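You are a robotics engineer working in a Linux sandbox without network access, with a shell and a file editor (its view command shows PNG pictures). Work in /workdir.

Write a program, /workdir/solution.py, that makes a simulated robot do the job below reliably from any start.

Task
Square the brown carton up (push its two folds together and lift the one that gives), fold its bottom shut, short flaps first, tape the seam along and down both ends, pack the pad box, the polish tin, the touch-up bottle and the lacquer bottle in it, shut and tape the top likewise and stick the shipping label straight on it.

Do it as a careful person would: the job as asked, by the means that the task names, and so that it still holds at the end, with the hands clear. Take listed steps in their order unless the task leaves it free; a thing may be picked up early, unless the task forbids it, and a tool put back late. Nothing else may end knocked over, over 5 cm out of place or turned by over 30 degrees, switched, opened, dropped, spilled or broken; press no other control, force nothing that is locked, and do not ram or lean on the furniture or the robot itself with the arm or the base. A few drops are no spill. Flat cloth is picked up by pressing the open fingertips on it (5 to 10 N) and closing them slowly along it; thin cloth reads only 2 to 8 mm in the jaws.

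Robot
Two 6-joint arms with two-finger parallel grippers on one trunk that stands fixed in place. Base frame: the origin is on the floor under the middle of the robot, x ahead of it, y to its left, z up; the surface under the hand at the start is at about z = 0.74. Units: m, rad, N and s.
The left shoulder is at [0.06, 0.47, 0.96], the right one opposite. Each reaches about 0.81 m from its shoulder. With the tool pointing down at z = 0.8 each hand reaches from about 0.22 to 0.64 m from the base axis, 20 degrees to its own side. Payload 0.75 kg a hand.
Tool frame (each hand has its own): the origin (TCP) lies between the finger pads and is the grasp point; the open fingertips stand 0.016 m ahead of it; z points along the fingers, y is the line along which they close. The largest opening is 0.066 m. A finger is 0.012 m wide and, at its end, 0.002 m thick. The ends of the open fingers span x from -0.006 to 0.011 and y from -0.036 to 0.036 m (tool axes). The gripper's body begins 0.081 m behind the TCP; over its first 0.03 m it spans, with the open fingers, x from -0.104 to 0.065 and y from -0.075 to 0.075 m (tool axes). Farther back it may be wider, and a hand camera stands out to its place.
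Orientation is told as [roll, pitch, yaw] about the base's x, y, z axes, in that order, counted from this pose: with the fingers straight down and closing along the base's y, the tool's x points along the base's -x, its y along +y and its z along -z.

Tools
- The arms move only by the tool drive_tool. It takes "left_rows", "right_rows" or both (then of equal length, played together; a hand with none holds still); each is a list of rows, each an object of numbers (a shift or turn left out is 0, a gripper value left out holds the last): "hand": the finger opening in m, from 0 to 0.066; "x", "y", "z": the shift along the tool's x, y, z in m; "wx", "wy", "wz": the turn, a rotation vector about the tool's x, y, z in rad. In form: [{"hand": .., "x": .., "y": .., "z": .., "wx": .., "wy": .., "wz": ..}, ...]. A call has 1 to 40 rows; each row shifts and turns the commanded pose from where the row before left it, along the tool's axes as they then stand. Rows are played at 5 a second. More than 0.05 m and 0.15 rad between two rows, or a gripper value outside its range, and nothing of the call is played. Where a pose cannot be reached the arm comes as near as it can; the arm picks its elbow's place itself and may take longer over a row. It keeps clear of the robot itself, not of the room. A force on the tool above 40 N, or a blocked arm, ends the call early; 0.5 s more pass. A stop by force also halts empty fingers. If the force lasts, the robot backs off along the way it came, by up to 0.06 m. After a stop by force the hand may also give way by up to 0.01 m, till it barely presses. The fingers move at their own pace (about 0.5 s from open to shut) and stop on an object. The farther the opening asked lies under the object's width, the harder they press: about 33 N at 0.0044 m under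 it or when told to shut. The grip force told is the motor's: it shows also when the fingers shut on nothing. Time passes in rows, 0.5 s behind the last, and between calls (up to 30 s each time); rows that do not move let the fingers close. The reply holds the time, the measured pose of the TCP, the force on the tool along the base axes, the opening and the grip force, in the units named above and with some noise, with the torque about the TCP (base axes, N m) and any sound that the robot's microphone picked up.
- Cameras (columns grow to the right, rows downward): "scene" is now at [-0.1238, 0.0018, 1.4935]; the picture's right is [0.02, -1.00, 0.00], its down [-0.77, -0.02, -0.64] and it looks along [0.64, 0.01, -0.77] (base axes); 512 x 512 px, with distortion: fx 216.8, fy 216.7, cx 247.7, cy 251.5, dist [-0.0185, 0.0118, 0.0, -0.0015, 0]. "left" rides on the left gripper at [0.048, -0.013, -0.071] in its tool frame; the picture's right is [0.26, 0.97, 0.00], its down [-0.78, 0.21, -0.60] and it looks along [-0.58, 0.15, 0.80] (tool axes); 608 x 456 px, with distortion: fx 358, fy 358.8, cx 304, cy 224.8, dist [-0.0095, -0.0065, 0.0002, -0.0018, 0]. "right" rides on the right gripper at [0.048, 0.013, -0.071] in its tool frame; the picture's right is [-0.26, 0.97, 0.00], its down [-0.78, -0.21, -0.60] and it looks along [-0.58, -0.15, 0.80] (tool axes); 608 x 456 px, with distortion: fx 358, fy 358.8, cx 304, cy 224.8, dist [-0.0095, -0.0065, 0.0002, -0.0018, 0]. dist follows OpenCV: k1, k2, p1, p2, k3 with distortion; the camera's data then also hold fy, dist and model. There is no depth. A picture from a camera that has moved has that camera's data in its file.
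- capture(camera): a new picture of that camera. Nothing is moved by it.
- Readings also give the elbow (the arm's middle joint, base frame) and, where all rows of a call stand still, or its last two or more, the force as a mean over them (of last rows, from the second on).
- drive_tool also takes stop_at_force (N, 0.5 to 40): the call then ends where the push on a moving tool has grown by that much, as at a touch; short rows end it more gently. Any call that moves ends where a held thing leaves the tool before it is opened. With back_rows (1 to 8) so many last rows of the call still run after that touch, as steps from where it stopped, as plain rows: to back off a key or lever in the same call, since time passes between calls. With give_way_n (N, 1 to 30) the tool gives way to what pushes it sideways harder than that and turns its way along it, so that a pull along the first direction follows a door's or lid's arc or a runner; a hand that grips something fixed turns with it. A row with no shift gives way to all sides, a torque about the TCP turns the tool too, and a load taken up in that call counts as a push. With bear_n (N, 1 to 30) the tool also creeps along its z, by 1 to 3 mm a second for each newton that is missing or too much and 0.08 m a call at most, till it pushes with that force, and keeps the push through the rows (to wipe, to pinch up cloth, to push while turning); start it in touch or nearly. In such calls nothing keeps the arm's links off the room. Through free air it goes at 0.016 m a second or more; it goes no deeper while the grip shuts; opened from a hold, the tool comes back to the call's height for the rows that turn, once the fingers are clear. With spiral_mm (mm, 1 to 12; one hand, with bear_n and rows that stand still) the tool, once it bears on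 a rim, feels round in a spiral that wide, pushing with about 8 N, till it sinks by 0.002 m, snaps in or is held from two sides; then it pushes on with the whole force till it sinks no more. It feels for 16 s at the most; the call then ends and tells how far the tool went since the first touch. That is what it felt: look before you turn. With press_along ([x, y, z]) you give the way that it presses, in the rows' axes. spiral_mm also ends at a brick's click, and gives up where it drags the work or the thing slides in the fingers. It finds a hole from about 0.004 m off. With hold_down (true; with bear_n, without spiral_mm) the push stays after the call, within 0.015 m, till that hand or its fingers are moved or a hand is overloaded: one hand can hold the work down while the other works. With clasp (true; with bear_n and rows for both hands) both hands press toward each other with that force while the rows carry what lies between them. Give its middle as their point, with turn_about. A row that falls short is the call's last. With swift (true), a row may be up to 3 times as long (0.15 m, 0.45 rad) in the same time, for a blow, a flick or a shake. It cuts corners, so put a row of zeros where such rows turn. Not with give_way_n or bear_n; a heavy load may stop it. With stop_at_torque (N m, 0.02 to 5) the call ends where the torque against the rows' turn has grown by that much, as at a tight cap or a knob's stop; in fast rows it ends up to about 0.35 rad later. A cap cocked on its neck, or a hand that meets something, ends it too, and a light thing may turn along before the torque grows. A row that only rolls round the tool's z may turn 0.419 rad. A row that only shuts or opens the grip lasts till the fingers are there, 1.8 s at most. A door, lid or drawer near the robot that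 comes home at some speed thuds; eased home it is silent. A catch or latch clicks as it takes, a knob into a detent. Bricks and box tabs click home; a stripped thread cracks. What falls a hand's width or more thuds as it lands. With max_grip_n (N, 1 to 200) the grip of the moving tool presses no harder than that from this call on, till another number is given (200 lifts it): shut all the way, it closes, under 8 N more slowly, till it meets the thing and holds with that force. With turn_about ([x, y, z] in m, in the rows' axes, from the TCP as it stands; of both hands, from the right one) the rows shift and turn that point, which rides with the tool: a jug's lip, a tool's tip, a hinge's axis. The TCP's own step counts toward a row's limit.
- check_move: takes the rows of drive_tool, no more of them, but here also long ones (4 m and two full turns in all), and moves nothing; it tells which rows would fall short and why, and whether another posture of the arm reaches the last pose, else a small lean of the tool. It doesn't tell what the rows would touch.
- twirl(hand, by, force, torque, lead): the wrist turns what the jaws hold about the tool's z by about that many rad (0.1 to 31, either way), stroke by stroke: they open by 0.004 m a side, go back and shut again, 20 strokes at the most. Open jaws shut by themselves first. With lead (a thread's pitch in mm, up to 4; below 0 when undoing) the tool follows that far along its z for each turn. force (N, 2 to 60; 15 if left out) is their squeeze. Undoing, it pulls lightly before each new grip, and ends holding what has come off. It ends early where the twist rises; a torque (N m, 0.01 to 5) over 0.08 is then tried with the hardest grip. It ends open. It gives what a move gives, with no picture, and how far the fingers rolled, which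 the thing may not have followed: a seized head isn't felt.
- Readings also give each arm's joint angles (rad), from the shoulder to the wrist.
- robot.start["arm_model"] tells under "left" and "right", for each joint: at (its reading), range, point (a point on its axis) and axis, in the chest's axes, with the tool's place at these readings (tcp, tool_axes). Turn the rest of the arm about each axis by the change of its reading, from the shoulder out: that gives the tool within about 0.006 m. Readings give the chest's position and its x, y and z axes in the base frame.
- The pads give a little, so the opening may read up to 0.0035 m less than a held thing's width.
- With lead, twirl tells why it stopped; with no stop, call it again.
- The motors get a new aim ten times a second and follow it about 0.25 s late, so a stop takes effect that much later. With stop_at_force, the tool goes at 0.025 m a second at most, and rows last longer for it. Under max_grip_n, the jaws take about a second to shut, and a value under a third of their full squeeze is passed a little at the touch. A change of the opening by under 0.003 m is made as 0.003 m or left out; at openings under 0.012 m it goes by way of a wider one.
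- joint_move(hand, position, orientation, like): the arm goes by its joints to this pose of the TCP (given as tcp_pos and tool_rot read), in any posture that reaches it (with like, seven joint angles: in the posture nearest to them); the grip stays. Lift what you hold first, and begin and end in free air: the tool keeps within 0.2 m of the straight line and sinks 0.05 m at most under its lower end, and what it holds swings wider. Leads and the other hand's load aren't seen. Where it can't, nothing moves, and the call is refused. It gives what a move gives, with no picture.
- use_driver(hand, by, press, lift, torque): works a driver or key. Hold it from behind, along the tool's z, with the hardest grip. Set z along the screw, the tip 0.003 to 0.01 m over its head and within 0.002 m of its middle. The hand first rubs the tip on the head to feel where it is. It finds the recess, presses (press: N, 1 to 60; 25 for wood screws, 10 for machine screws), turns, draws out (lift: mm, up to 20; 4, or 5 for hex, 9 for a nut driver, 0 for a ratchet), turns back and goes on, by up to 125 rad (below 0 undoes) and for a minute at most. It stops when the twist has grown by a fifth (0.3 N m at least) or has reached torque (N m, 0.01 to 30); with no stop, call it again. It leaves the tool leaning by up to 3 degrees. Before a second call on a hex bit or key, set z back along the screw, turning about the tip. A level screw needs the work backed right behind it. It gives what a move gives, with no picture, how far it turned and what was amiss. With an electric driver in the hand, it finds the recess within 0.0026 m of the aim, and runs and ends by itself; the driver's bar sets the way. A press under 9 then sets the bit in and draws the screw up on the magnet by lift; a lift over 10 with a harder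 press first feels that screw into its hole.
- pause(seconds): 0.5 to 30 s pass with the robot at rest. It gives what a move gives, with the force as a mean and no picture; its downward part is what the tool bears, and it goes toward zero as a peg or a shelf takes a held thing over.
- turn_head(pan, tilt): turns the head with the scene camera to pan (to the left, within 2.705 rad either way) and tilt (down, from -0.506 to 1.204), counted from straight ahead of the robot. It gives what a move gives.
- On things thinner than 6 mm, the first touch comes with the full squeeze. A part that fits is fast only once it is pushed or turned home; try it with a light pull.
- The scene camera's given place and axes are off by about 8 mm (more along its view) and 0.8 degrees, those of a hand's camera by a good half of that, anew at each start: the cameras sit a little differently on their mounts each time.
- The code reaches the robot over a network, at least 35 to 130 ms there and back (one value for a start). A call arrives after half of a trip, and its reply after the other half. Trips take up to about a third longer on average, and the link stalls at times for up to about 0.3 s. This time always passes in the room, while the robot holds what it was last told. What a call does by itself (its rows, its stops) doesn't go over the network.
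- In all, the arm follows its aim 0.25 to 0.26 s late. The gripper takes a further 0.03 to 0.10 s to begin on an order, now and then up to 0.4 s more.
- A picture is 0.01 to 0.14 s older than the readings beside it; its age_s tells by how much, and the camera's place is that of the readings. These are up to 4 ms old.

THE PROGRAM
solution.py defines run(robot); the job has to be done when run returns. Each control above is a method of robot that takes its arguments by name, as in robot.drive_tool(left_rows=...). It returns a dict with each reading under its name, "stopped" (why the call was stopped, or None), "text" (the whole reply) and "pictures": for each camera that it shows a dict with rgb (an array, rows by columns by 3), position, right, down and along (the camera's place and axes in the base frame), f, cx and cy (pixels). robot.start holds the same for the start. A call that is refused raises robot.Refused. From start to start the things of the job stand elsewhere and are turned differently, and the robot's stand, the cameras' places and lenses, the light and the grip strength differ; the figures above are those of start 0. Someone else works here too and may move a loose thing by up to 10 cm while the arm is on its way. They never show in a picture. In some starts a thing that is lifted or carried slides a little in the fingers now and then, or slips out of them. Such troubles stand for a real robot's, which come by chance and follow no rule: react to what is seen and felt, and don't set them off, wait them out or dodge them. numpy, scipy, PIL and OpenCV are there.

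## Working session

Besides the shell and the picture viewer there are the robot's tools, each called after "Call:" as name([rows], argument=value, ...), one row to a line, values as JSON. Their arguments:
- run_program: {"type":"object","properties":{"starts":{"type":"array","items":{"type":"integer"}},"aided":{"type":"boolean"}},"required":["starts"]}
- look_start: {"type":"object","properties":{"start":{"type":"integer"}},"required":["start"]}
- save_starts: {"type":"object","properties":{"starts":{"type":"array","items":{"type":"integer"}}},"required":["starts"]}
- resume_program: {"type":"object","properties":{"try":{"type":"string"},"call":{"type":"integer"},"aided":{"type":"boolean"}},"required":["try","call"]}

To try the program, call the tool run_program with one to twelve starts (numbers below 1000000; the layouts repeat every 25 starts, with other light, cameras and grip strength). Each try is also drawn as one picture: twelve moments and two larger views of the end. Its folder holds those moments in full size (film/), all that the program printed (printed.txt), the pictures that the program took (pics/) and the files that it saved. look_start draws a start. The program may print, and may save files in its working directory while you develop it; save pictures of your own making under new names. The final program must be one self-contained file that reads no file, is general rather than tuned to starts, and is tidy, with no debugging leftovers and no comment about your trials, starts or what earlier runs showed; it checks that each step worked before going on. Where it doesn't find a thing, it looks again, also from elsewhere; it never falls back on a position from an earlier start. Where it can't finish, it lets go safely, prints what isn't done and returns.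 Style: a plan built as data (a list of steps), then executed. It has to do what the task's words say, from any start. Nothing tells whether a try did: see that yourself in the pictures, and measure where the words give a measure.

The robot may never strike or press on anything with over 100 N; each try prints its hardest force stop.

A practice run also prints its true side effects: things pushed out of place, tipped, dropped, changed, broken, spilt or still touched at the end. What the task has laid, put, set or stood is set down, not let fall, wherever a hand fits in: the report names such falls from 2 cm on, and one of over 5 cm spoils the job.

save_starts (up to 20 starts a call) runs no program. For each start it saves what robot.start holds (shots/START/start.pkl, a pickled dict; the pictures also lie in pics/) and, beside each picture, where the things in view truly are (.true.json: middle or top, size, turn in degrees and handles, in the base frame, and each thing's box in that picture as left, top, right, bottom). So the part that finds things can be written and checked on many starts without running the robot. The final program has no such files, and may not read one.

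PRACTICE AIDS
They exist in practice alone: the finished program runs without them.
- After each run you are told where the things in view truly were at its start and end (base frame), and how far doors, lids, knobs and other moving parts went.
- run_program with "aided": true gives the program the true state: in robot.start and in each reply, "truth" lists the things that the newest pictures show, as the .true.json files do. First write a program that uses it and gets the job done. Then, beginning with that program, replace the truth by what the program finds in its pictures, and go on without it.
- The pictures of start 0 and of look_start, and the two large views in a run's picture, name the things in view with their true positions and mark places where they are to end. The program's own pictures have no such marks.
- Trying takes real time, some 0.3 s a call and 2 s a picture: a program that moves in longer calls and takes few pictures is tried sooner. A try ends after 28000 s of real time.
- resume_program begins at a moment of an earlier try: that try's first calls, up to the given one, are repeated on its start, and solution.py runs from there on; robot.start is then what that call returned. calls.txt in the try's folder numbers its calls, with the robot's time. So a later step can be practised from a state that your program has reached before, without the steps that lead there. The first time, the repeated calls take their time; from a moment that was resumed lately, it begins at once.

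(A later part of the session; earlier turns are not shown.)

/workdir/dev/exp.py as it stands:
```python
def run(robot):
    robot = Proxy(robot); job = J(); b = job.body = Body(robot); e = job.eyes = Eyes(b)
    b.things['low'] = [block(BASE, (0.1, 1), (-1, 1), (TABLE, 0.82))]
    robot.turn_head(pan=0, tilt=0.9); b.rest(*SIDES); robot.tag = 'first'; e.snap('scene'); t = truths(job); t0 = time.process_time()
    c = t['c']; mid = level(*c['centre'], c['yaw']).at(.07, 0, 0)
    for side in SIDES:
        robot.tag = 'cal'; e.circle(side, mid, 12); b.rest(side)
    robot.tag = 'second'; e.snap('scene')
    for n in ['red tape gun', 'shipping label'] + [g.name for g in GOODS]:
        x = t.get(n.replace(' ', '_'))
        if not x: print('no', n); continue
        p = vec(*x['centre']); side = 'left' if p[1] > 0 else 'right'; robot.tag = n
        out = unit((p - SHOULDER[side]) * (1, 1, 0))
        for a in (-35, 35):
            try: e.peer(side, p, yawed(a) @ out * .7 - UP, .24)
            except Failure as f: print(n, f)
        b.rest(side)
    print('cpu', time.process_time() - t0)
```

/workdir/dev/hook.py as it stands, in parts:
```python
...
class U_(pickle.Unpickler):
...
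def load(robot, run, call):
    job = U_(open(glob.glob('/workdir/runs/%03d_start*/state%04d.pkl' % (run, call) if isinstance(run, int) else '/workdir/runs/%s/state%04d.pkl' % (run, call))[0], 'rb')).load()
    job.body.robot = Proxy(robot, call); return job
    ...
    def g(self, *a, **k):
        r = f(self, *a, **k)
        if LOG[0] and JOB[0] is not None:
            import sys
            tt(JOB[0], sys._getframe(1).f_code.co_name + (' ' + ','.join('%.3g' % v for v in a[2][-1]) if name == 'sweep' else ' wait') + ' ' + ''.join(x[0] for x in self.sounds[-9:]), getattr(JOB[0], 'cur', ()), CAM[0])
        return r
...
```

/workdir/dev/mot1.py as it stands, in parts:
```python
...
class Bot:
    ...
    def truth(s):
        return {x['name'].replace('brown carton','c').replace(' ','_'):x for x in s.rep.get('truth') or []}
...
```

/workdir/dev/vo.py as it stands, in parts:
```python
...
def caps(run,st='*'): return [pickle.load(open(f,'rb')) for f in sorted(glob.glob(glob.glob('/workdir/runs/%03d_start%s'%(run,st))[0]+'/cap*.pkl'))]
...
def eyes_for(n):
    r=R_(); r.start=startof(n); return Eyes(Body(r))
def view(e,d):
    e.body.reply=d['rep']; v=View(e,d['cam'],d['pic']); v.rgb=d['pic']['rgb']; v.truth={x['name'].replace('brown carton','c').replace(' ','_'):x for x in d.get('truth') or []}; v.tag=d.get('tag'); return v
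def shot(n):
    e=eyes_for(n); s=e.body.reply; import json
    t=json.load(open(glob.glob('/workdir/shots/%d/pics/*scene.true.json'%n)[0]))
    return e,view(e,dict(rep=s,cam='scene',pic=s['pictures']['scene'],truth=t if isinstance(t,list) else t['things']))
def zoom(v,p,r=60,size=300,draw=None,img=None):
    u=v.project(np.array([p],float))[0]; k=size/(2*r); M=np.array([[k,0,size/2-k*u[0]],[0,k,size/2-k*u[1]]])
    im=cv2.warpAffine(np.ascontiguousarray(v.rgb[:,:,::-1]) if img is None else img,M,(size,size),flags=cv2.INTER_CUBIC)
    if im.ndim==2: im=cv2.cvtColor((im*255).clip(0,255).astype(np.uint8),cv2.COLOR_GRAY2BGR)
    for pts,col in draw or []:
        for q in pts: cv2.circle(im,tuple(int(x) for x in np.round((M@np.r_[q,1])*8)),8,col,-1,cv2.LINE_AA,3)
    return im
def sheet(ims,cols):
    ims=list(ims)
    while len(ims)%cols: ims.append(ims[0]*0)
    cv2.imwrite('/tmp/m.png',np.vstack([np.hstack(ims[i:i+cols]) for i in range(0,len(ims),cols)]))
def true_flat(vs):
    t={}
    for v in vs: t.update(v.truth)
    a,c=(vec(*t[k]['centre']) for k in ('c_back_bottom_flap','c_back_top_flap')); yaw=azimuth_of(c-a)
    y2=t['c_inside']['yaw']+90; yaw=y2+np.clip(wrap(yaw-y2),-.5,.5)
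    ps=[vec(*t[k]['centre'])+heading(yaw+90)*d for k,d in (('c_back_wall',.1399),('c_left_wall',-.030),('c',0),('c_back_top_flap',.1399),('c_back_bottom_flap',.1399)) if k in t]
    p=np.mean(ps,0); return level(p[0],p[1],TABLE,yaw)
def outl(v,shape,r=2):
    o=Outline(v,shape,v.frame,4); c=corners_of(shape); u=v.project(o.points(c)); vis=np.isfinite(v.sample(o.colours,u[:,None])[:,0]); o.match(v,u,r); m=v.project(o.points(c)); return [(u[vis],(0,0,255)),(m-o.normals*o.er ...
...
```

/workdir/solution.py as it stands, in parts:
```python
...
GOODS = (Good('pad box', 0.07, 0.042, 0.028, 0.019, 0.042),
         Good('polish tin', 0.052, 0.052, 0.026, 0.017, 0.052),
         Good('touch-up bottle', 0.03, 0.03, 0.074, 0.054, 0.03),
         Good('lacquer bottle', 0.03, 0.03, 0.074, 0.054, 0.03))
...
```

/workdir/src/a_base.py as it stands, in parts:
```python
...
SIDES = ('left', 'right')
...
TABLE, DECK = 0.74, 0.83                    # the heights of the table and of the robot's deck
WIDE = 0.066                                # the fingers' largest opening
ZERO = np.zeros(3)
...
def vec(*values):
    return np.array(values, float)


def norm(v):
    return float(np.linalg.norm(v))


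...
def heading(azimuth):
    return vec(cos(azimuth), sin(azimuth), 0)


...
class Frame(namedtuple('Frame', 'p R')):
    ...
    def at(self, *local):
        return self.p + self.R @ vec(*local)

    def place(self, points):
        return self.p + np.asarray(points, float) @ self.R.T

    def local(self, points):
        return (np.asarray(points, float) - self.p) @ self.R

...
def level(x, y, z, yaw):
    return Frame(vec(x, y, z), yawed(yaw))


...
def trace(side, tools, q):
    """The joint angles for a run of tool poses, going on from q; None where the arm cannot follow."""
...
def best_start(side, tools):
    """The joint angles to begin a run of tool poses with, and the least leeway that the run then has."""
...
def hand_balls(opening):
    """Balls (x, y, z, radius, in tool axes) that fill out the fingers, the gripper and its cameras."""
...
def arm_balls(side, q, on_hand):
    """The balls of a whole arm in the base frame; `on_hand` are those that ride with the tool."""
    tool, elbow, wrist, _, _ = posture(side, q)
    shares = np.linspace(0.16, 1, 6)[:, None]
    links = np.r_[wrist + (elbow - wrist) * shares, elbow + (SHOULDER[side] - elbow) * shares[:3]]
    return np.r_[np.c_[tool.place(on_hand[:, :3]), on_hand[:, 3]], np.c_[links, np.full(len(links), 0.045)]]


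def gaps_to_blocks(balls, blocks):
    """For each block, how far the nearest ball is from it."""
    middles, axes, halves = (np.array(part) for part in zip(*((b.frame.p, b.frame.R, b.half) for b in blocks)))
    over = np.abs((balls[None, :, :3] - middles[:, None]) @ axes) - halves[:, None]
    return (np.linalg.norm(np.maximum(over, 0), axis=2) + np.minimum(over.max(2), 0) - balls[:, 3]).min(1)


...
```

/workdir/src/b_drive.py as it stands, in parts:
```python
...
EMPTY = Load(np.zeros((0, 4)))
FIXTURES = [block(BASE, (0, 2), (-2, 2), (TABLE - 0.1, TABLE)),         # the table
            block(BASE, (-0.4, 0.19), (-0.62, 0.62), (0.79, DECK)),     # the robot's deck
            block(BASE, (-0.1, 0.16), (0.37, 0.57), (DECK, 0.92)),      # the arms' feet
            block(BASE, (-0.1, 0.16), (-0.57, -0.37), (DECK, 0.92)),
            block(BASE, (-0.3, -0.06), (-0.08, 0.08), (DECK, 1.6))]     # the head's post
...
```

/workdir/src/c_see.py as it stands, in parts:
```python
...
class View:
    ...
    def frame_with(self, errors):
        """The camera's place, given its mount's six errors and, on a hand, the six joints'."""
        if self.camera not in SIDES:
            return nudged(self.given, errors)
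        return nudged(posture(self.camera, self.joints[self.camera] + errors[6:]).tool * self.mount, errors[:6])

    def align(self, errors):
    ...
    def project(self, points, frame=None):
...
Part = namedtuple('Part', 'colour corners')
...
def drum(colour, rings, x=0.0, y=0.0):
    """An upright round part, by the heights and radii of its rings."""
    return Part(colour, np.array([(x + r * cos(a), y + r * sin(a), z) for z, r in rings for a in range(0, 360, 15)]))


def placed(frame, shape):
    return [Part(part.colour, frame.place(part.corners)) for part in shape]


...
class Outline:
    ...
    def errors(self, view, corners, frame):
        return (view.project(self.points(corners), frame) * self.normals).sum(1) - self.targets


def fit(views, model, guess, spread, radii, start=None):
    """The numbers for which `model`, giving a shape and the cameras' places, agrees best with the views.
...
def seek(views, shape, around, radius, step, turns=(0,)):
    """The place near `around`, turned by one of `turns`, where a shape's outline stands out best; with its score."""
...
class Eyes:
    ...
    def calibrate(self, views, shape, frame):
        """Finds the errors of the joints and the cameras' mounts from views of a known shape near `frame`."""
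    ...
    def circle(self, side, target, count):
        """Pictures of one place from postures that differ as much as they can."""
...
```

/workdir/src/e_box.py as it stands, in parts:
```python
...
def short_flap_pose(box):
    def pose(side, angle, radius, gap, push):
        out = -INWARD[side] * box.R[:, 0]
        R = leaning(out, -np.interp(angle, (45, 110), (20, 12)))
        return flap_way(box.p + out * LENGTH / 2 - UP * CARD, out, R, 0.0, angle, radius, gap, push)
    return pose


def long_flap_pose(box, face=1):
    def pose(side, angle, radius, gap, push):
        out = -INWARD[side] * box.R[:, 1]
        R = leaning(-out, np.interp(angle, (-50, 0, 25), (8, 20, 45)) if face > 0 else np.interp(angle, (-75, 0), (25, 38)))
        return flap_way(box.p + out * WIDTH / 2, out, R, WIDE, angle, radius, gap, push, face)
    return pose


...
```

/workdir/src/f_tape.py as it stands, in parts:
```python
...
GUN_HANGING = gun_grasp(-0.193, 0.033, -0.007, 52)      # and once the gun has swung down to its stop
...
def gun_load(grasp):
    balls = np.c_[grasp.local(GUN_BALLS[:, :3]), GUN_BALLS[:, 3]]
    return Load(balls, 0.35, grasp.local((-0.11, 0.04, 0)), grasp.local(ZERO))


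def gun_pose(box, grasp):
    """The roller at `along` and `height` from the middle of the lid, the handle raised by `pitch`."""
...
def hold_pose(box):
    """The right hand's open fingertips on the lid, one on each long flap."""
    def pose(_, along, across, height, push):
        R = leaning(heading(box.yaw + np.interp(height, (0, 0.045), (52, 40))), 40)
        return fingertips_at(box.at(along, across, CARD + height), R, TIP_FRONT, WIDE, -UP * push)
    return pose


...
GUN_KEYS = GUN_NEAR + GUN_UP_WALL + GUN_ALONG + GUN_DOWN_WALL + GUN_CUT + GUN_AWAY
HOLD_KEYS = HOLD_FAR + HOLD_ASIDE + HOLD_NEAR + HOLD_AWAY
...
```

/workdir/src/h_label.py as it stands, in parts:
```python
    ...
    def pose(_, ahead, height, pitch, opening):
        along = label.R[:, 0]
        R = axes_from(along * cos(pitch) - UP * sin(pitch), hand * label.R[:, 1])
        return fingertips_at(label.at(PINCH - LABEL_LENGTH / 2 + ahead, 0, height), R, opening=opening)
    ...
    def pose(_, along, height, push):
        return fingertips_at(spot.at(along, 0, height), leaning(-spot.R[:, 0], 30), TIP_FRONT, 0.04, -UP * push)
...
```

```bash
cd /workdir && cat dev/off.py dev/dry.py; cat > /tmp/a.py <<'EOF'
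exec(open('/workdir/dev/vo.py').read())
LEAF=[Part('paper',np.array([(x,y,z) for x,z in ((0,0),(.135,.265)) for y in (-.21,.21)]))]
L={}
for n in range(25):
    e,v=shot(n); t=v.truth
    # rough scene calibration on the carton
    try:
        T=true_flat([v])
    except KeyError:
        k='c_back_wall'; yaw=t['c_inside']['yaw']+90; p=vec(*t[k]['centre'])+heading(yaw+90)*.14; T=level(p[0],p[1],TABLE,yaw)
    r=fit([v],lambda x:(placed(T,FLAT_SHAPE),[v.frame_with(x)]),np.zeros(6),[.012]*3+[.008]*3,(.04,.02,.01,.005)); e.errors['scene']=r.values; v.align(e.errors)
    s,f=seek([v],LEAF,level(.75,.05,TABLE,0),.25,.012,range(-12,13,3)); s,f=seek([v],LEAF,f,.02,.004,range(-3,4))
    far=[(k[:3],np.round(f.local(x['centre'])[:2],2).tolist()) for k,x in t.items() if k in ('pad_box','polish_tin','touch-up_bottle','lacquer_bottle','shipping_label') and f.local(x['centre'])[0]>-.09 or k=='shipping_label']
    print(n,'%.2f'%s,np.round(f.p[:2],3),round(f.yaw),'carton x %.2f'%T.p[0],far); L[n]=(tuple(f.p),f.yaw)
pickle.dump(L,open('/workdir/dev/leaf.pkl','wb'))
EOF
python /tmp/a.py
```

```text
# offline: exec src + hook, fake kinematic robot
import glob
for f in sorted(glob.glob('/workdir/src/*.py'))+['/workdir/dev/hook.py']: exec(compile(open(f).read(),f,'exec'))
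exec(open('/workdir/dev/lay.py').read().split("if __name__")[0])
class Fake:
    class Refused(Exception): pass
    def __init__(s,start):
        s.start=start; s.r={k:v for k,v in start.items() if k!='pictures'}; s.t=0; s.held={}
        s.T={h:Arm.read_tool(type('a',(),{'side':h}),start) for h in SIDES}; s.q={h:np.delete(vec(*start[h+'_joint angles']),2) for h in SIDES}
    def rep(s):
        r=dict(s.r); r['stopped']=None; r['text']=''; r['time']=s.t
        for h in SIDES:
            r[h+'_tcp_pos']=s.T[h].p.tolist(); r[h+'_tool_rot']=Rotation.from_matrix(s.T[h].R@HAND_DOWN).as_euler('xyz').tolist(); r[h+'_joint angles']=np.insert(s.q[h],2,0).tolist()
        return r
    def drive_tool(s,left_rows=(),right_rows=(),**k):
        for h,rows in (('left',left_rows),('right',right_rows)):
            assert len(rows)<=40
            for r in rows:
                d=vec(*[r.get(a,0) for a in 'xyz']); w=vec(*[r.get('w'+a,0) for a in 'xyz']); assert norm(d)<=.05 and norm(w)<=.15
                s.T[h]=s.T[h]*Frame(d,turn(w)); q=joints_near(h,s.T[h],s.q[h])
                if q is None: print('FAKE out of reach',h)
                else: s.q[h]=q
                if 'hand' in r: s.r[h+'_opening']=max(r['hand'],s.held.get(h,0))
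        s.t+=max(len(left_rows),len(right_rows))/5+.6; return s.rep()
    def joint_move(s,hand,position,orientation,like):
        s.T[hand]=Frame(vec(*position),Rotation.from_euler('xyz',orientation).as_matrix()@HAND_DOWN); s.q[hand]=joints_near(hand,s.T[hand],np.delete(like,2)); s.t+=1; return s.rep()
    def pause(s,seconds): s.t+=seconds; return s.rep()
    def turn_head(s,pan,tilt): return s.rep()
    def capture(s,camera): return {'pictures':{camera:None}}
def startof(n): return pickle.load(open('/workdir/shots/%d/start.pkl'%n,'rb'))
# dry run of dev/exp.py on the fake robot (start 1)
exec(open('/workdir/dev/off.py').read()); exec(open('/workdir/dev/exp.py').read())
import sys
F=Fake(startof(1)); _load=load
def load(robot,run,call):
    job=_load(F,run,call); F.__init__(job.body.reply); job.body.robot=F
    for h in SIDES: F.T[h]=job.body.arms[h].aim
    return job
Proxy=lambda *r:F
def tt(job,tag='',*a,**k):
    if '-v' in sys.argv: print('%4d'%F.t,tag,*[np.round(job.body.arms[h].q,2) for h in SIDES],'gap %.3f'%gap_between(*[job.body.arms[h].balls() for h in SIDES]))
save=lambda job,n: print('save',n,F.t)
o=lay(1); POS={g.name:level(*o[g.name]['centre'][:2],TABLE,o[g.name]['yaw']) for g in GOODS}
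true_thing=lambda job,n: o['brown carton' if n=='c' else n]
def true_good(job,g): note_good(job,g,POS[g.name] if g.name in MOVED or g.name not in job.places else job.places[g.name])
MOVED=set(); _sg=set_good
def set_good(job,g,side,hold,to,h): POS[g.name]=to; MOVED.add(g.name); _sg(job,g,side,hold,to,h)
_dc=drag_carton
def drag_carton(job,goal): _dc(job,goal); o['brown carton']=dict(centre=goal.p,yaw=goal.yaw-90)
LAST=[level(.3365,.0055,0,0)]
def true_box(job,z,near): return level(*LAST[0].p[:2],z,near)
_sb=slide_box
def slide_box(job,goal): _sb(job,goal); LAST[0]=goal
_rb=roll_box
def roll_box(job,a,b,h): _rb(job,a,b,h); LAST[0]=SQUARING_PLACE
if "-d" in sys.argv:
    _d=descent
    def descent(s,w,h):
        o=_d(s,w,h)
        if h>.1: print("lean",[(round(x.p[2]-w.p[2],2),round(np.degrees(norm(turn_between(x.R,w.R))))) for x in o[:9]])
        return o
true_grasp=lambda j:GUN_HANGING
run(None); print(F.t)
0 0.12 [ 0.698 -0.05 ] -7 carton x 0.30 [('shi', [-0.17, 0.22])]
1 0.16 [0.718 0.094] -1 carton x 0.36 [('shi', [-0.14, 0.14])]
2 0.22 [0.726 0.074] 1 carton x 0.36 [('shi', [-0.15, 0.16])]
3 0.15 [0.778 0.246] 1 carton x 0.42 [('lac', [-0.05, -0.01]), ('shi', [-0.17, 0.1])]
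4 0.19 [0.782 0.09 ] -3 carton x 0.42 [('shi', [-0.15, 0.12])]
5 0.12 [0.522 0.086] -12 carton x 0.36 [('pad', [0.06, -0.06]), ('pol', [0.0, -0.2]), ('tou', [0.03, 0.04]), ('lac', [0.04, -0.28]), ('shi', [-0.01, 0.15])]
6 0.14 [0.558 0.054] 9 carton x 0.30 [('pad', [-0.0, -0.13]), ('pol', [-0.07, -0.21]), ('tou', [-0.02, -0.32]), ('lac', [-0.08, -0.09]), ('shi', [-0.01, 0.05])]
7 0.11 [ 0.674 -0.014] -3 carton x 0.27 [('pad', [-0.05, -0.11]), ('lac', [-0.05, 0.11]), ('shi', [-0.16, 0.25])]
8 0.24 [0.718 0.062] 0 carton x 0.36 [('lac', [-0.06, 0.06]), ('shi', [-0.14, 0.18])]
9 0.17 [ 0.726 -0.034] -1 carton x 0.36 [('shi', [-0.15, 0.17])]
10 0.20 [0.722 0.066] -2 carton x 0.36 [('shi', [-0.15, 0.17])]
11 0.24 [ 0.722 -0.038] 0 carton x 0.36 [('pol', [-0.08, -0.14]), ('shi', [-0.15, 0.18])]
12 0.19 [0.802 0.014] 7 carton x 0.33 [('shi', [-0.16, 0.19])]
13 0.16 [0.566 0.09 ] -6 carton x 0.38 [('tou', [-0.02, 0.04]), ('lac', [0.03, -0.16]), ('shi', [-0.01, 0.15])]
14 0.20 [0.718 0.018] 0 carton x 0.36 [('shi', [-0.14, 0.17])]
15 0.23 [0.774 0.066] -1 carton x 0.41 [('shi', [-0.15, 0.17])]
16 0.30 [0.722 0.11 ] 0 carton x 0.36 [('pol', [-0.06, 0.04]), ('shi', [-0.15, 0.18])]
17 0.18 [0.722 0.062] -1 carton x 0.36 [('shi', [-0.15, 0.18])]
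18 0.17 [ 0.722 -0.066] 3 carton x 0.30 [('shi', [-0.2, 0.18])]
19 0.33 [0.794 0.046] 3 carton x 0.41 [('shi', [-0.14, 0.23])]
20 0.18 [0.722 0.01 ] 1 carton x 0.35 [('shi', [-0.17, 0.22])]
21 0.21 [0.694 0.178] 0 carton x 0.32 [('shi', [-0.12, 0.05])]
22 0.13 [ 0.718 -0.122] -3 carton x 0.36 [('pol', [-0.07, -0.03]), ('shi', [-0.16, 0.25])]
23 0.19 [ 0.722 -0.026] 0 carton x 0.36 [('shi', [-0.15, 0.27])]
24 0.20 [0.714 0.162] 8 carton x 0.31 [('shi', [-0.17, 0.08])]
```

```bash
cd /workdir && cat >> dev/vo.py <<'EOF'
def rectify(v,frame,xs,ys,res,grid=.01):
    X,Y=np.meshgrid(np.arange(*xs,res),np.arange(ys[1],ys[0],-res)); u=v.project(frame.place(np.stack([X,Y,0*X],-1))).astype(np.float32)
    im=cv2.remap(np.ascontiguousarray(v.rgb[:,:,::-1]),u,None,cv2.INTER_CUBIC)
    for x in np.arange(math.ceil(xs[0]/grid),xs[1]/grid):
        for y in np.arange(math.ceil(ys[0]/grid),ys[1]/grid): cv2.circle(im,(round((x*grid-xs[0])/res),round((ys[1]-y*grid)/res)),1,(255,0,0) if x==0 or y==0 else (0,200,255),-1)
    return im
def calibrated(run,st):
    e=eyes_for(st); C=caps(run,st); vs=[view(e,d) for d in C]; cal=[v for v in vs if v.tag in('cal','first','second')]; f,r=e.calibrate(cal,FLAT_SHAPE,true_flat(cal))
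    for v in vs: v.align(e.errors)
    return e,vs
def true_frame(t,name):
    x=t[name.replace(' ','_')]
    if 'gun' in name: return level(*x['centre'],x['yaw'])*level(.1415,-.0505,0,0)
    if 'label' in name: return level(*x['centre'],x['yaw']+90)
    return level(*x['centre'][:2],TABLE,x['yaw'])
EOF
cat > /tmp/a.py <<'EOF'
exec(open('/workdir/dev/vo.py').read())
ims=[]; rows=[]
for st in (0,3):
    e,vs=calibrated(69,st); row=[]
    for v in vs[26:]:
        T=true_frame(v.truth,v.tag); sh={'red tape gun':GUN_SHAPE,'shipping label':LABEL_SHAPE,**{g.name:g.shape for g in GOODS}}[v.tag]
        r=fit([v],lambda x:(placed(T*level(*x[:2],0,x[2]),sh),[v.frame]),ZERO,(.01,.01,5),(.008,.004,.002)); x=r.values; f=T*level(*x[:2],0,x[2])
        print(st,v.tag.ljust(16),v.camera,np.round((f.p-T.p)[:2]*1e3,1),round(x[2],1),'sup %.2f'%r.support,r.seen,np.round(r.doubt*(1e3,1e3,1),1))
        if v.tag=='shipping label' and len(row)<3: row.append(cv2.resize(rectify(v,f,(-.06,.11),(-.085,.085),.0005),(310,310)))
        elif 'gun' in v.tag: row.append(zoom(v,f.at(-.13,.04,0),190,310,outl(v,placed(f,sh))))
        elif 'bottle' in v.tag and len(row)<6 and v is not vs[34]: row.append(zoom(v,f.at(0,0,.04),60,310,outl(v,placed(f,sh))))
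    ims+=row
sheet(ims,6)
EOF
python /tmp/a.py
```

```text
0 red tape gun     left [-6.1 10.1] 1.2 sup 0.64 259 [0.2 0.4 0.1]
0 red tape gun     left [-7.3  6.9] 0.7 sup 0.51 254 [0.3 0.4 0.1]
0 shipping label   left [-3.3  6.7] 1.3 sup 0.94 93 [0.2 0.2 0.3]
0 shipping label   left [-4.8  5.7] 1.5 sup 0.94 93 [0.2 0.1 0.3]
0 pad box          right [-0.9  5.5] 1.1 sup 0.92 74 [0.2 0.3 0.6]
0 pad box          right [-0.9  4.4] 1.1 sup 0.99 71 [0.3 0.2 0.4]
0 polish tin       right [0.3 4.7] -1.4 sup 0.62 55 [0.3 0.3 4.1]
0 polish tin       right [-0.   4.2] -0.4 sup 0.61 56 [0.3 0.3 3.7]
0 touch-up bottle  right [0.4 3.8] -1.0 sup 0.59 73 [0.3 0.4 4.5]
0 touch-up bottle  right [-0.9  3.4] -0.4 sup 0.54 67 [0.4 0.2 4.6]
0 lacquer bottle   left [-2.6  3.8] 0.0 sup 0.60 70 [0.3 0.3 4.7]
0 lacquer bottle   left [-2.7  5. ] 0.7 sup 0.63 68 [0.3 0.3 4.8]
3 red tape gun     left [ 1.2 -0.9] -0.4 sup 0.56 268 [0.3 0.3 0.1]
3 red tape gun     left [ 0.8 -2.6] -0.7 sup 0.65 201 [0.3 0.4 0.1]
3 shipping label   left [ 1.9 -2.2] -1.0 sup 0.93 91 [0.2 0.2 0.3]
3 shipping label   left [ 1.6 -2.2] -0.7 sup 0.95 92 [0.2 0.2 0.3]
3 pad box          left [ 1.8 -1.8] -0.2 sup 0.99 71 [0.2 0.2 0.5]
3 pad box          left [ 2.3 -1.7] -0.7 sup 0.99 70 [0.2 0.2 0.5]
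3 polish tin       right [ 2.3 -1.8] -4.2 sup 0.94 53 [0.3 0.3 2.5]
3 polish tin       right [ 2.1 -1.5] -2.2 sup 0.96 53 [0.3 0.3 3.8]
3 touch-up bottle  left [ 3.1 -4.1] -1.5 sup 0.58 66 [0.3 0.4 4.5]
3 touch-up bottle  left [ 3.3 -2.4] -1.0 sup 0.68 66 [0.4 0.2 4.6]
3 lacquer bottle   left [ 4.  -4.2] -0.7 sup 0.57 69 [0.3 0.3 4.5]
3 lacquer bottle   left [ 4.2 -2.3] 0.4 sup 0.65 68 [0.4 0.2 4.4]
```

View /tmp/m.png

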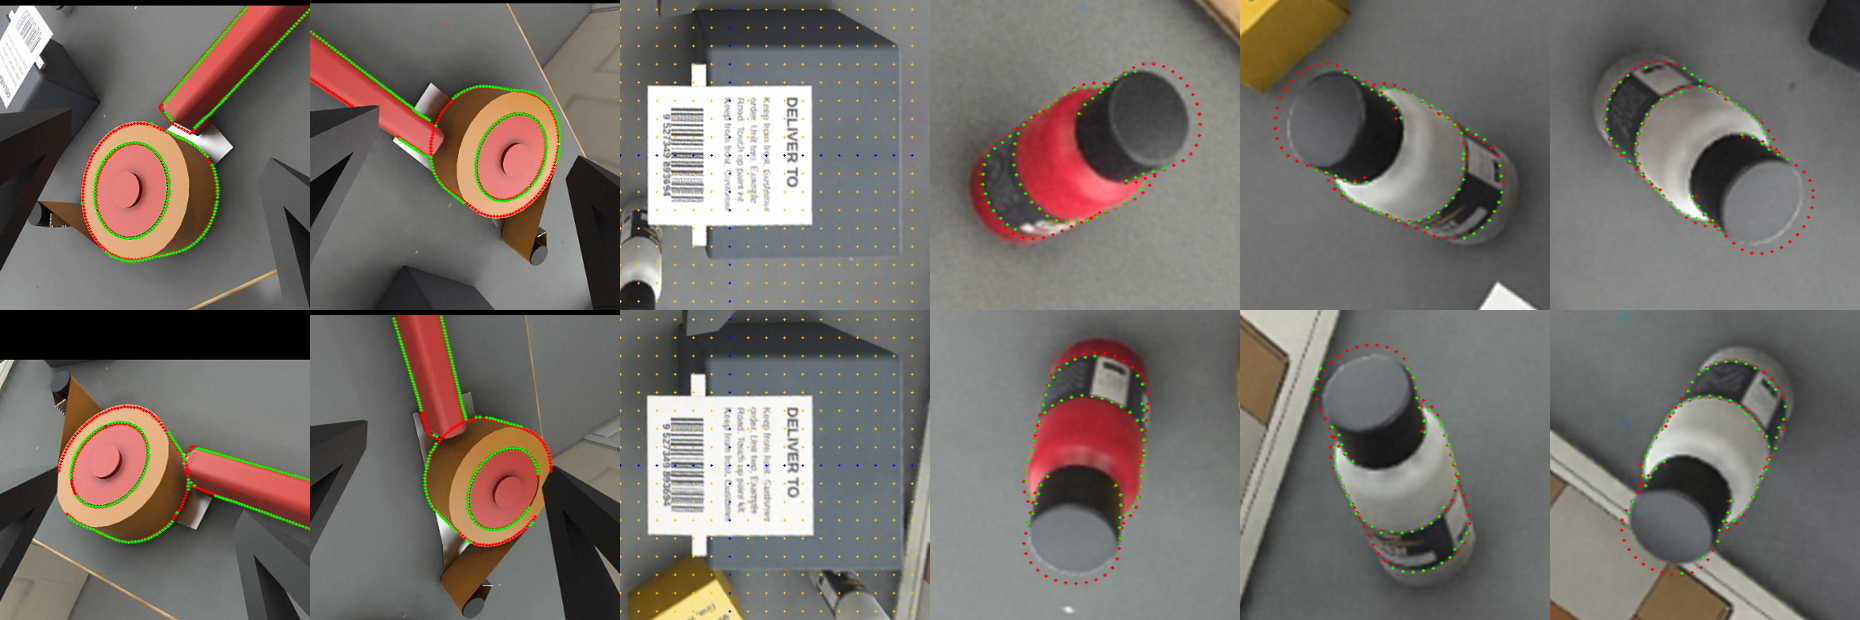

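```bash
cd /workdir && cat > /tmp/a.py <<'EOF'
exec(open('/workdir/dev/vo.py').read())
def gun(a):
    x0,x1,hy,wy,wz,ch,r,h,rh,hh,cx=a
    return [Part('red',np.array([(x,hy+sy*(wy-c),sz*(wz-ch+c)) for x in (x0,x1) for sy in(1,-1) for sz in (1,-1) for c in (0,ch)])),drum('amber',((-.024,r),(h,r)),cx,.0597),drum('red',((hh,rh),),cx,.0597)]
def bot(col):
    def f(a):
        z0,z1,r,z2,z3,r3,z4,rc=a
        return [drum('dark',((z0,r),(z1,r))),drum(col,((z1,r),(z2,r),(z3,r3))),drum('dark',((z3,rc),(z4,rc)))]
    return f
B0=(.007,.03,.015,.051,.058,.011,.072,.0105)
M={'red tape gun':(gun,(-.295,-.162,.0316,.01,.015,.003,.051,.024,.037,.024,-.1047)),'touch-up bottle':(bot('red'),B0),'lacquer bottle':(bot('white'),B0),'polish tin':(lambda a:[drum('teal',((0,a[0]),(a[1],a[0])))],(.026,.026))}
for st in (0,3):
    e,vs=calibrated(69,st)
    for n,(f,a0) in M.items():
        V=[v for v in vs if v.tag==n]; T=true_frame(V[0].truth,n)
        if 'gun' not in n: V=[v for v in vs if v.camera==V[0].camera and norm(v.frame.p-T.p)<.42]
        k=len(a0); sp=[.003]*k
        if 'gun' in n: sp[-1]=1e-6; sp[2]=1e-6
        r=fit(V,lambda x:(placed(T*level(*x[:2],0,x[2]),f(x[3:])),[v.frame for v in V]),(0,0,0,*a0),(.01,.01,5,*sp),(.008,.005,.004,.003,.002)); x=r.values
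        print(st,n.ljust(16),len(V),np.round(x[:3]*(1e3,1e3,1),1),'sup %.2f'%r.support,r.seen,np.round(x[3:]*1e3,1))
print([x for k,x in vs[-1].truth.items() if 'lacq' in k])
EOF
python /tmp/a.py
```

```text
0 red tape gun     2 [-3.5  8.6  0.9] sup 0.79 515 [-295.1 -164.6   31.6   11.1   15.1    3.6   55.    22.8   37.9   22.4 -104.7]
0 touch-up bottle  15 [2.9 2.3 0. ] sup 0.78 138 [ 9.8 30.3 14.7 49.2 56.9 10.9 70.3 10.8]
0 lacquer bottle   10 [ 5.3 -2.2  2.3] sup 0.61 249 [ 8.3 30.4 14.8 49.  56.7 11.6 72.2 10.9]
0 polish tin       12 [ 3.3 -3.7  2.2] sup 0.64 236 [26.3 22.7]
3 red tape gun     2 [ 1.5 -1.8 -0.6] sup 0.83 470 [-294.  -165.    31.6   11.1   15.9    3.9   54.3   25.1   37.6   24.3 -104.7]
3 touch-up bottle  14 [-2.3  2.2 -1.8] sup 0.73 457 [10.8 31.8 14.7 50.7 57.   9.9 73.4 10.8]
3 lacquer bottle   12 [-3.2  2.5 -0.5] sup 0.70 309 [10.7 32.8 14.9 50.5 57.2 12.3 72.5 10.7]
3 polish tin       6 [-0.9  2.7 -1.3] sup 0.94 115 [25.5 25.4]
[{'name': 'lacquer bottle', 'centre': [0.724, 0.237, 0.777], 'size': [0.03, 0.029, 0.074], 'yaw': 172.0, 'tilt': 0, 'foot_top_z': [0.74, 0.814]}]
```

```bash
cd /workdir
cat dev/lay.py | head -12; cat > /tmp/a.py <<'EOF'
exec(open('/workdir/dev/off.py').read())
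from multiprocessing import Pool
def lw(side,pose,keys,load=EMPTY,op=WIDE):
    ways=[pose(side,*k) for a,b in zip(keys,keys[1:]) for k in np.linspace(a,b,4)]; q,l=best_start(side,ways)
    if q is None: return -1,-1
    tr=trace(side,ways,q); g=min(gaps_to_blocks(arm_balls(side,q,np.r_[hand_balls(op),load.balls]),FIXTURES[1:]).min() for q in tr[::2])
    return l,g
def ev(a):
    x,y,yaw=a; o=[]
    for z in (.9115,.8425):
        box=level(x,y,z,yaw); r=[lw('left',gun_pose(box,GUN_HANGING),GUN_KEYS,gun_load(GUN_HANGING),.02),lw('right',hold_pose(box),HOLD_KEYS)]
        f=[]
        for s in SIDES:
            f+=[lw(s,short_flap_pose(box),[(0,.07,.025,0),(90,.05,0,0),(149,.047,0,0)],op=0),lw(s,long_flap_pose(box),[(-45,.095,.02,0),(-60,.075,.01,0),(0,.043,0,0),(90,.045,0,0),(30,.06,.03,0)]),lw(s,long_flap_pose(box,-1),[(0,.1,.02,0),(0,.055,.02,0),(-72,.05,0,0),(-30,.085,.04,0)]),lw(s,cage_way,[(x,y,z,yaw,.03,.05),(x,y,z,yaw,0,0)])]
        o+=r+[tuple(np.min(f,0))]
    return np.array(o)
A=[(x,y,yaw) for yaw in (33,41,49,57) for x in (.325,.345,.365) for y in (-.035,-.015,.005,.025,.045)]
with Pool(2) as p: R=p.map(ev,A)
for a,r in zip(A,R):
    if r[:,0].min()>0: print(a,'leeway',np.round(r[:,0]*100).astype(int),'gap',np.round(r[:,1]*1000).astype(int))
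EOF
python /tmp/a.py
```

```text
import json,glob,numpy as np,cv2
def lay(s):
    o={}
    for c in ('left','right','scene'):
        d=json.load(open('/workdir/shots/%d/pics/000_%s.true.json'%(s,c)))
        for v in d.values():
            if isinstance(v,list):
                for x in v: o[x['name']]=x
    return o
if __name__=='__main__':
    ims=[]
    for s in range(25):
(0.325, 0.005, 33) leeway [45 68  2 40 58 38] gap [ 26 104  61 -18  54  41]
(0.325, -0.015, 41) leeway [16 69 35 56 59 38] gap [ 30 106  83 -12  59  38]
(0.325, 0.005, 41) leeway [43 64 38 58 54 40] gap [ 30 104  93 -12  59  38]
(0.345, -0.015, 41) leeway [ 8 64  2 50 55 33] gap [ 43 105  61   7  77  47]
(0.345, 0.005, 41) leeway [40 59 30 52 50 35] gap [43 99 80  7 77 47]
(0.325, 0.025, 49) leeway [34 52 21 65 44 23] gap [38 91 78  1 65 36]
```

```bash
cd /workdir && cat > /tmp/b.py <<'EOF'
exec(open('/tmp/a.py').read().split("def ev")[0])
def ev(a):
    x,y,yaw=a; o=[];g=[]
    for z in (.9115,.8425):
        box=level(x,y,z,yaw); r=[lw('left',gun_pose(box,GUN_HANGING),GUN_KEYS,gun_load(GUN_HANGING),.02),lw('right',hold_pose(box),HOLD_KEYS)]
        for pose,keys in ((short_flap_pose(box),[(0,.07,.025,0),(90,.05,0,0),(149,.047,0,0)]),(long_flap_pose(box),[(-45,.095,.02,0),(-60,.075,.01,0),(0,.043,0,0),(90,.045,0,0),(30,.06,.03,0)]),(long_flap_pose(box,-1),[(0,.1,.02,0),(0,.055,.02,0),(-72,.05,0,0),(-30,.085,.04,0)]),(cage_way,[(x,y,z,yaw,.03,.05),(x,y,z,yaw,0,0)])):
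            r+=[lw(s,pose,keys) for s in SIDES]
        o+=r
    return np.array(o)
A=[(x,y,yaw) for yaw in (35,41,47,53,60) for x in (.335,.35,.365) for y in (-.02,0,.02,.04)]
with Pool(2) as p: R=p.map(ev,A)
print('gun hold shortL R longL R flareL R cageL R')
for a,r in zip(A,R):
    l=np.round(r[:,0]*100).astype(int)
    if (l<=0).sum()<=2: print(a,*['%3d'%max(v,-1) for v in l[:10]],'|',*['%3d'%max(v,-1) for v in l[10:]],'gap',np.round(r[10,1]*1000).astype(int))
EOF
python /tmp/b.py
```

```text
gun hold shortL R longL R flareL R cageL R
(0.335, -0.02, 35)  37  71  -1  47  96  68 106  69  82  84 |  38  61  20  50  82  57  96  66  70  75 gap -11
(0.335, 0, 35)  46  66  -1  48 101  63 111  68  86  89 |  41  56  36  51  86  53 100  62  73  80 gap -11
(0.335, 0.02, 35)  49  61  24  50 101  59 104  65  89  94 |  43  52  43  53  -1  49  94  58  76  86 gap -11
(0.335, 0.04, 35)  51  55  39  51  95  54  98  58  92 100 |  44  46  48  54  -1  44  87  53  78  86 gap -11
(0.35, -0.02, 35)  17  68  -1  43  94  64 104  66  79  88 |  31  58  -1  46  81  53  94  62  67  80 gap 2
(0.35, 0, 35)  28  63  -1  45  99  59 109  64  82  93 |  34  53  21  48  85  49  99  58  70  84 gap 2
(0.35, 0.02, 35)  35  57  -1  47 104  55 107  60  86  98 |  37  48  36  49  -1  45  96  54  73  87 gap 2
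(0.35, 0.04, 35)  41  51  23  48  98  49 101  47  89  99 |  39  43  43  50  -1  40  90  49  75  84 gap 2
(0.365, 0.02, 35)   5  53  -1  43 102  50 110  49  82 100 |  30  45  21  46  -1  41 100  49  69  85 gap 15
(0.365, 0.04, 35)  18  47  -1  45 101  40 104  33  85  96 |  32  39  35  47  89  36  93  44  72  81 gap 15
(0.335, -0.02, 41)  -1  68  17  33  95  62 105  59  88  91 |  53  58  36  35  81  51  95  59  75  82 gap -3
(0.335, 0, 41)  36  63  37  35 100  57 111  57  92  95 |  55  53  42  37  85  47 100  55  78  87 gap -3
(0.335, 0.02, 41)  56  57  47  37 102  52 106  52  95 100 |  56  48  47  39  -1  43  95  50  81  87 gap -3
(0.335, 0.04, 41)  67  51  51  38  96  46  99  37  98  98 |  58  43  52  40  -1  38  88  45  83  83 gap -3
(0.35, -0.02, 41)  -1  64  -1  30  94  57 103  55  85  95 |  48  55  32  32  80  48  93  55  72  86 gap 11
(0.35, 0, 41)  33  59  18  32  98  53 109  53  88  99 |  50  50  38  34  84  43  98  50  75  88 gap 11
(0.35, 0.02, 41)  54  53  37  33 103  47 108  39  92 100 |  51  45  44  35  -1  39  98  46  78  85 gap 11
(0.35, 0.04, 41)  61  47  45  35  99  32 102  19  95  96 |  53  39  49  37  -1  33  91  40  80  81 gap 11
(0.365, -0.02, 41)  -1  61  -1  26  92  53 101  50  82  99 |  43  51  15  28  78  44  91  50  69  88 gap 21
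(0.365, 0, 41)  29  55  -1  28  97  48 106  40  85 101 |  45  46  34  30  82  39  96  45  72  85 gap 21
(0.365, 0.02, 41)  51  49  17  30 101  34 111  22  88  97 |  46  41  40  32  86  34 100  40  75  82 gap 21
(0.365, 0.04, 41)  56  42  35  32 101   8 104  -1  91  93 |  48  35  45  34  -1  28  94  34  77  79 gap 21
(0.335, -0.02, 47)  -1  64  48  19  93  54 103  48  93  98 |  27  54  41  21  80  45  93  51  79  90 gap 7
(0.335, 0, 47)  -1  59  55  21  99  50 109  45  97 103 |  52  50  47  23  84  41  98  47  82  87 gap 7
(0.335, 0.02, 47)  35  53  58  23 104  38 108  28 101  99 |  65  44  51  25  88  36  98  41  85  84 gap 7
(0.335, 0.04, 47)  55  46  60  25  99  16 102  -1 102  95 |  69  38  56  26  -1  30  91  35  88  80 gap 7
(0.35, -0.02, 47)  -1  60  34  16  92  49 101  43  90 103 |  24  51  37  17  78  41  91  46  77  87 gap 20
(0.35, 0, 47)  -1  55  49  18  97  39 107  30  94 100 |  50  46  43  19  83  37  96  41  80  84 gap 20
(0.35, 0.02, 47)  32  49  54  20 102  20 111  -1  97  96 |  64  41  48  21  87  31 100  36  83  81 gap 20
(0.365, -0.02, 47)  -1  56  12  12  90  40  99  30  87 100 |  20  48  33  13  77  37  90  41  74  85 gap 30
(0.365, 0, 47)  -1  51  34  15  95  21 105   3  91  96 |  47  42  39  16  81  32  95  36  77  82 gap 30
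(0.365, 0.02, 47)  27  44  48  17 100  -1 110  -1  94  93 |  60  37  44  18  85  26  99  29  80  79 gap 30
(0.335, -0.02, 53)  -1  60  54   5  91  41 100  35  98 101 |  -1  51  45   5  77  39  90  43  83  86 gap -1000
(0.335, 0, 53)  -1  55  60   7  96  28 106  15 101  98 |  22  46  51   8  82  34  96  37  86  83 gap 19
(0.335, 0.04, 53)  32  41  69  11 103  -1 105  -1  93  90 |  64  34  59  12  91  19  95   7  84  77 gap 19
(0.35, -0.02, 53)  -1  56  50   1  89  29  99  17  95  98 |  -1  47  42   2  76  34  89  37  81  83 gap -1000
```

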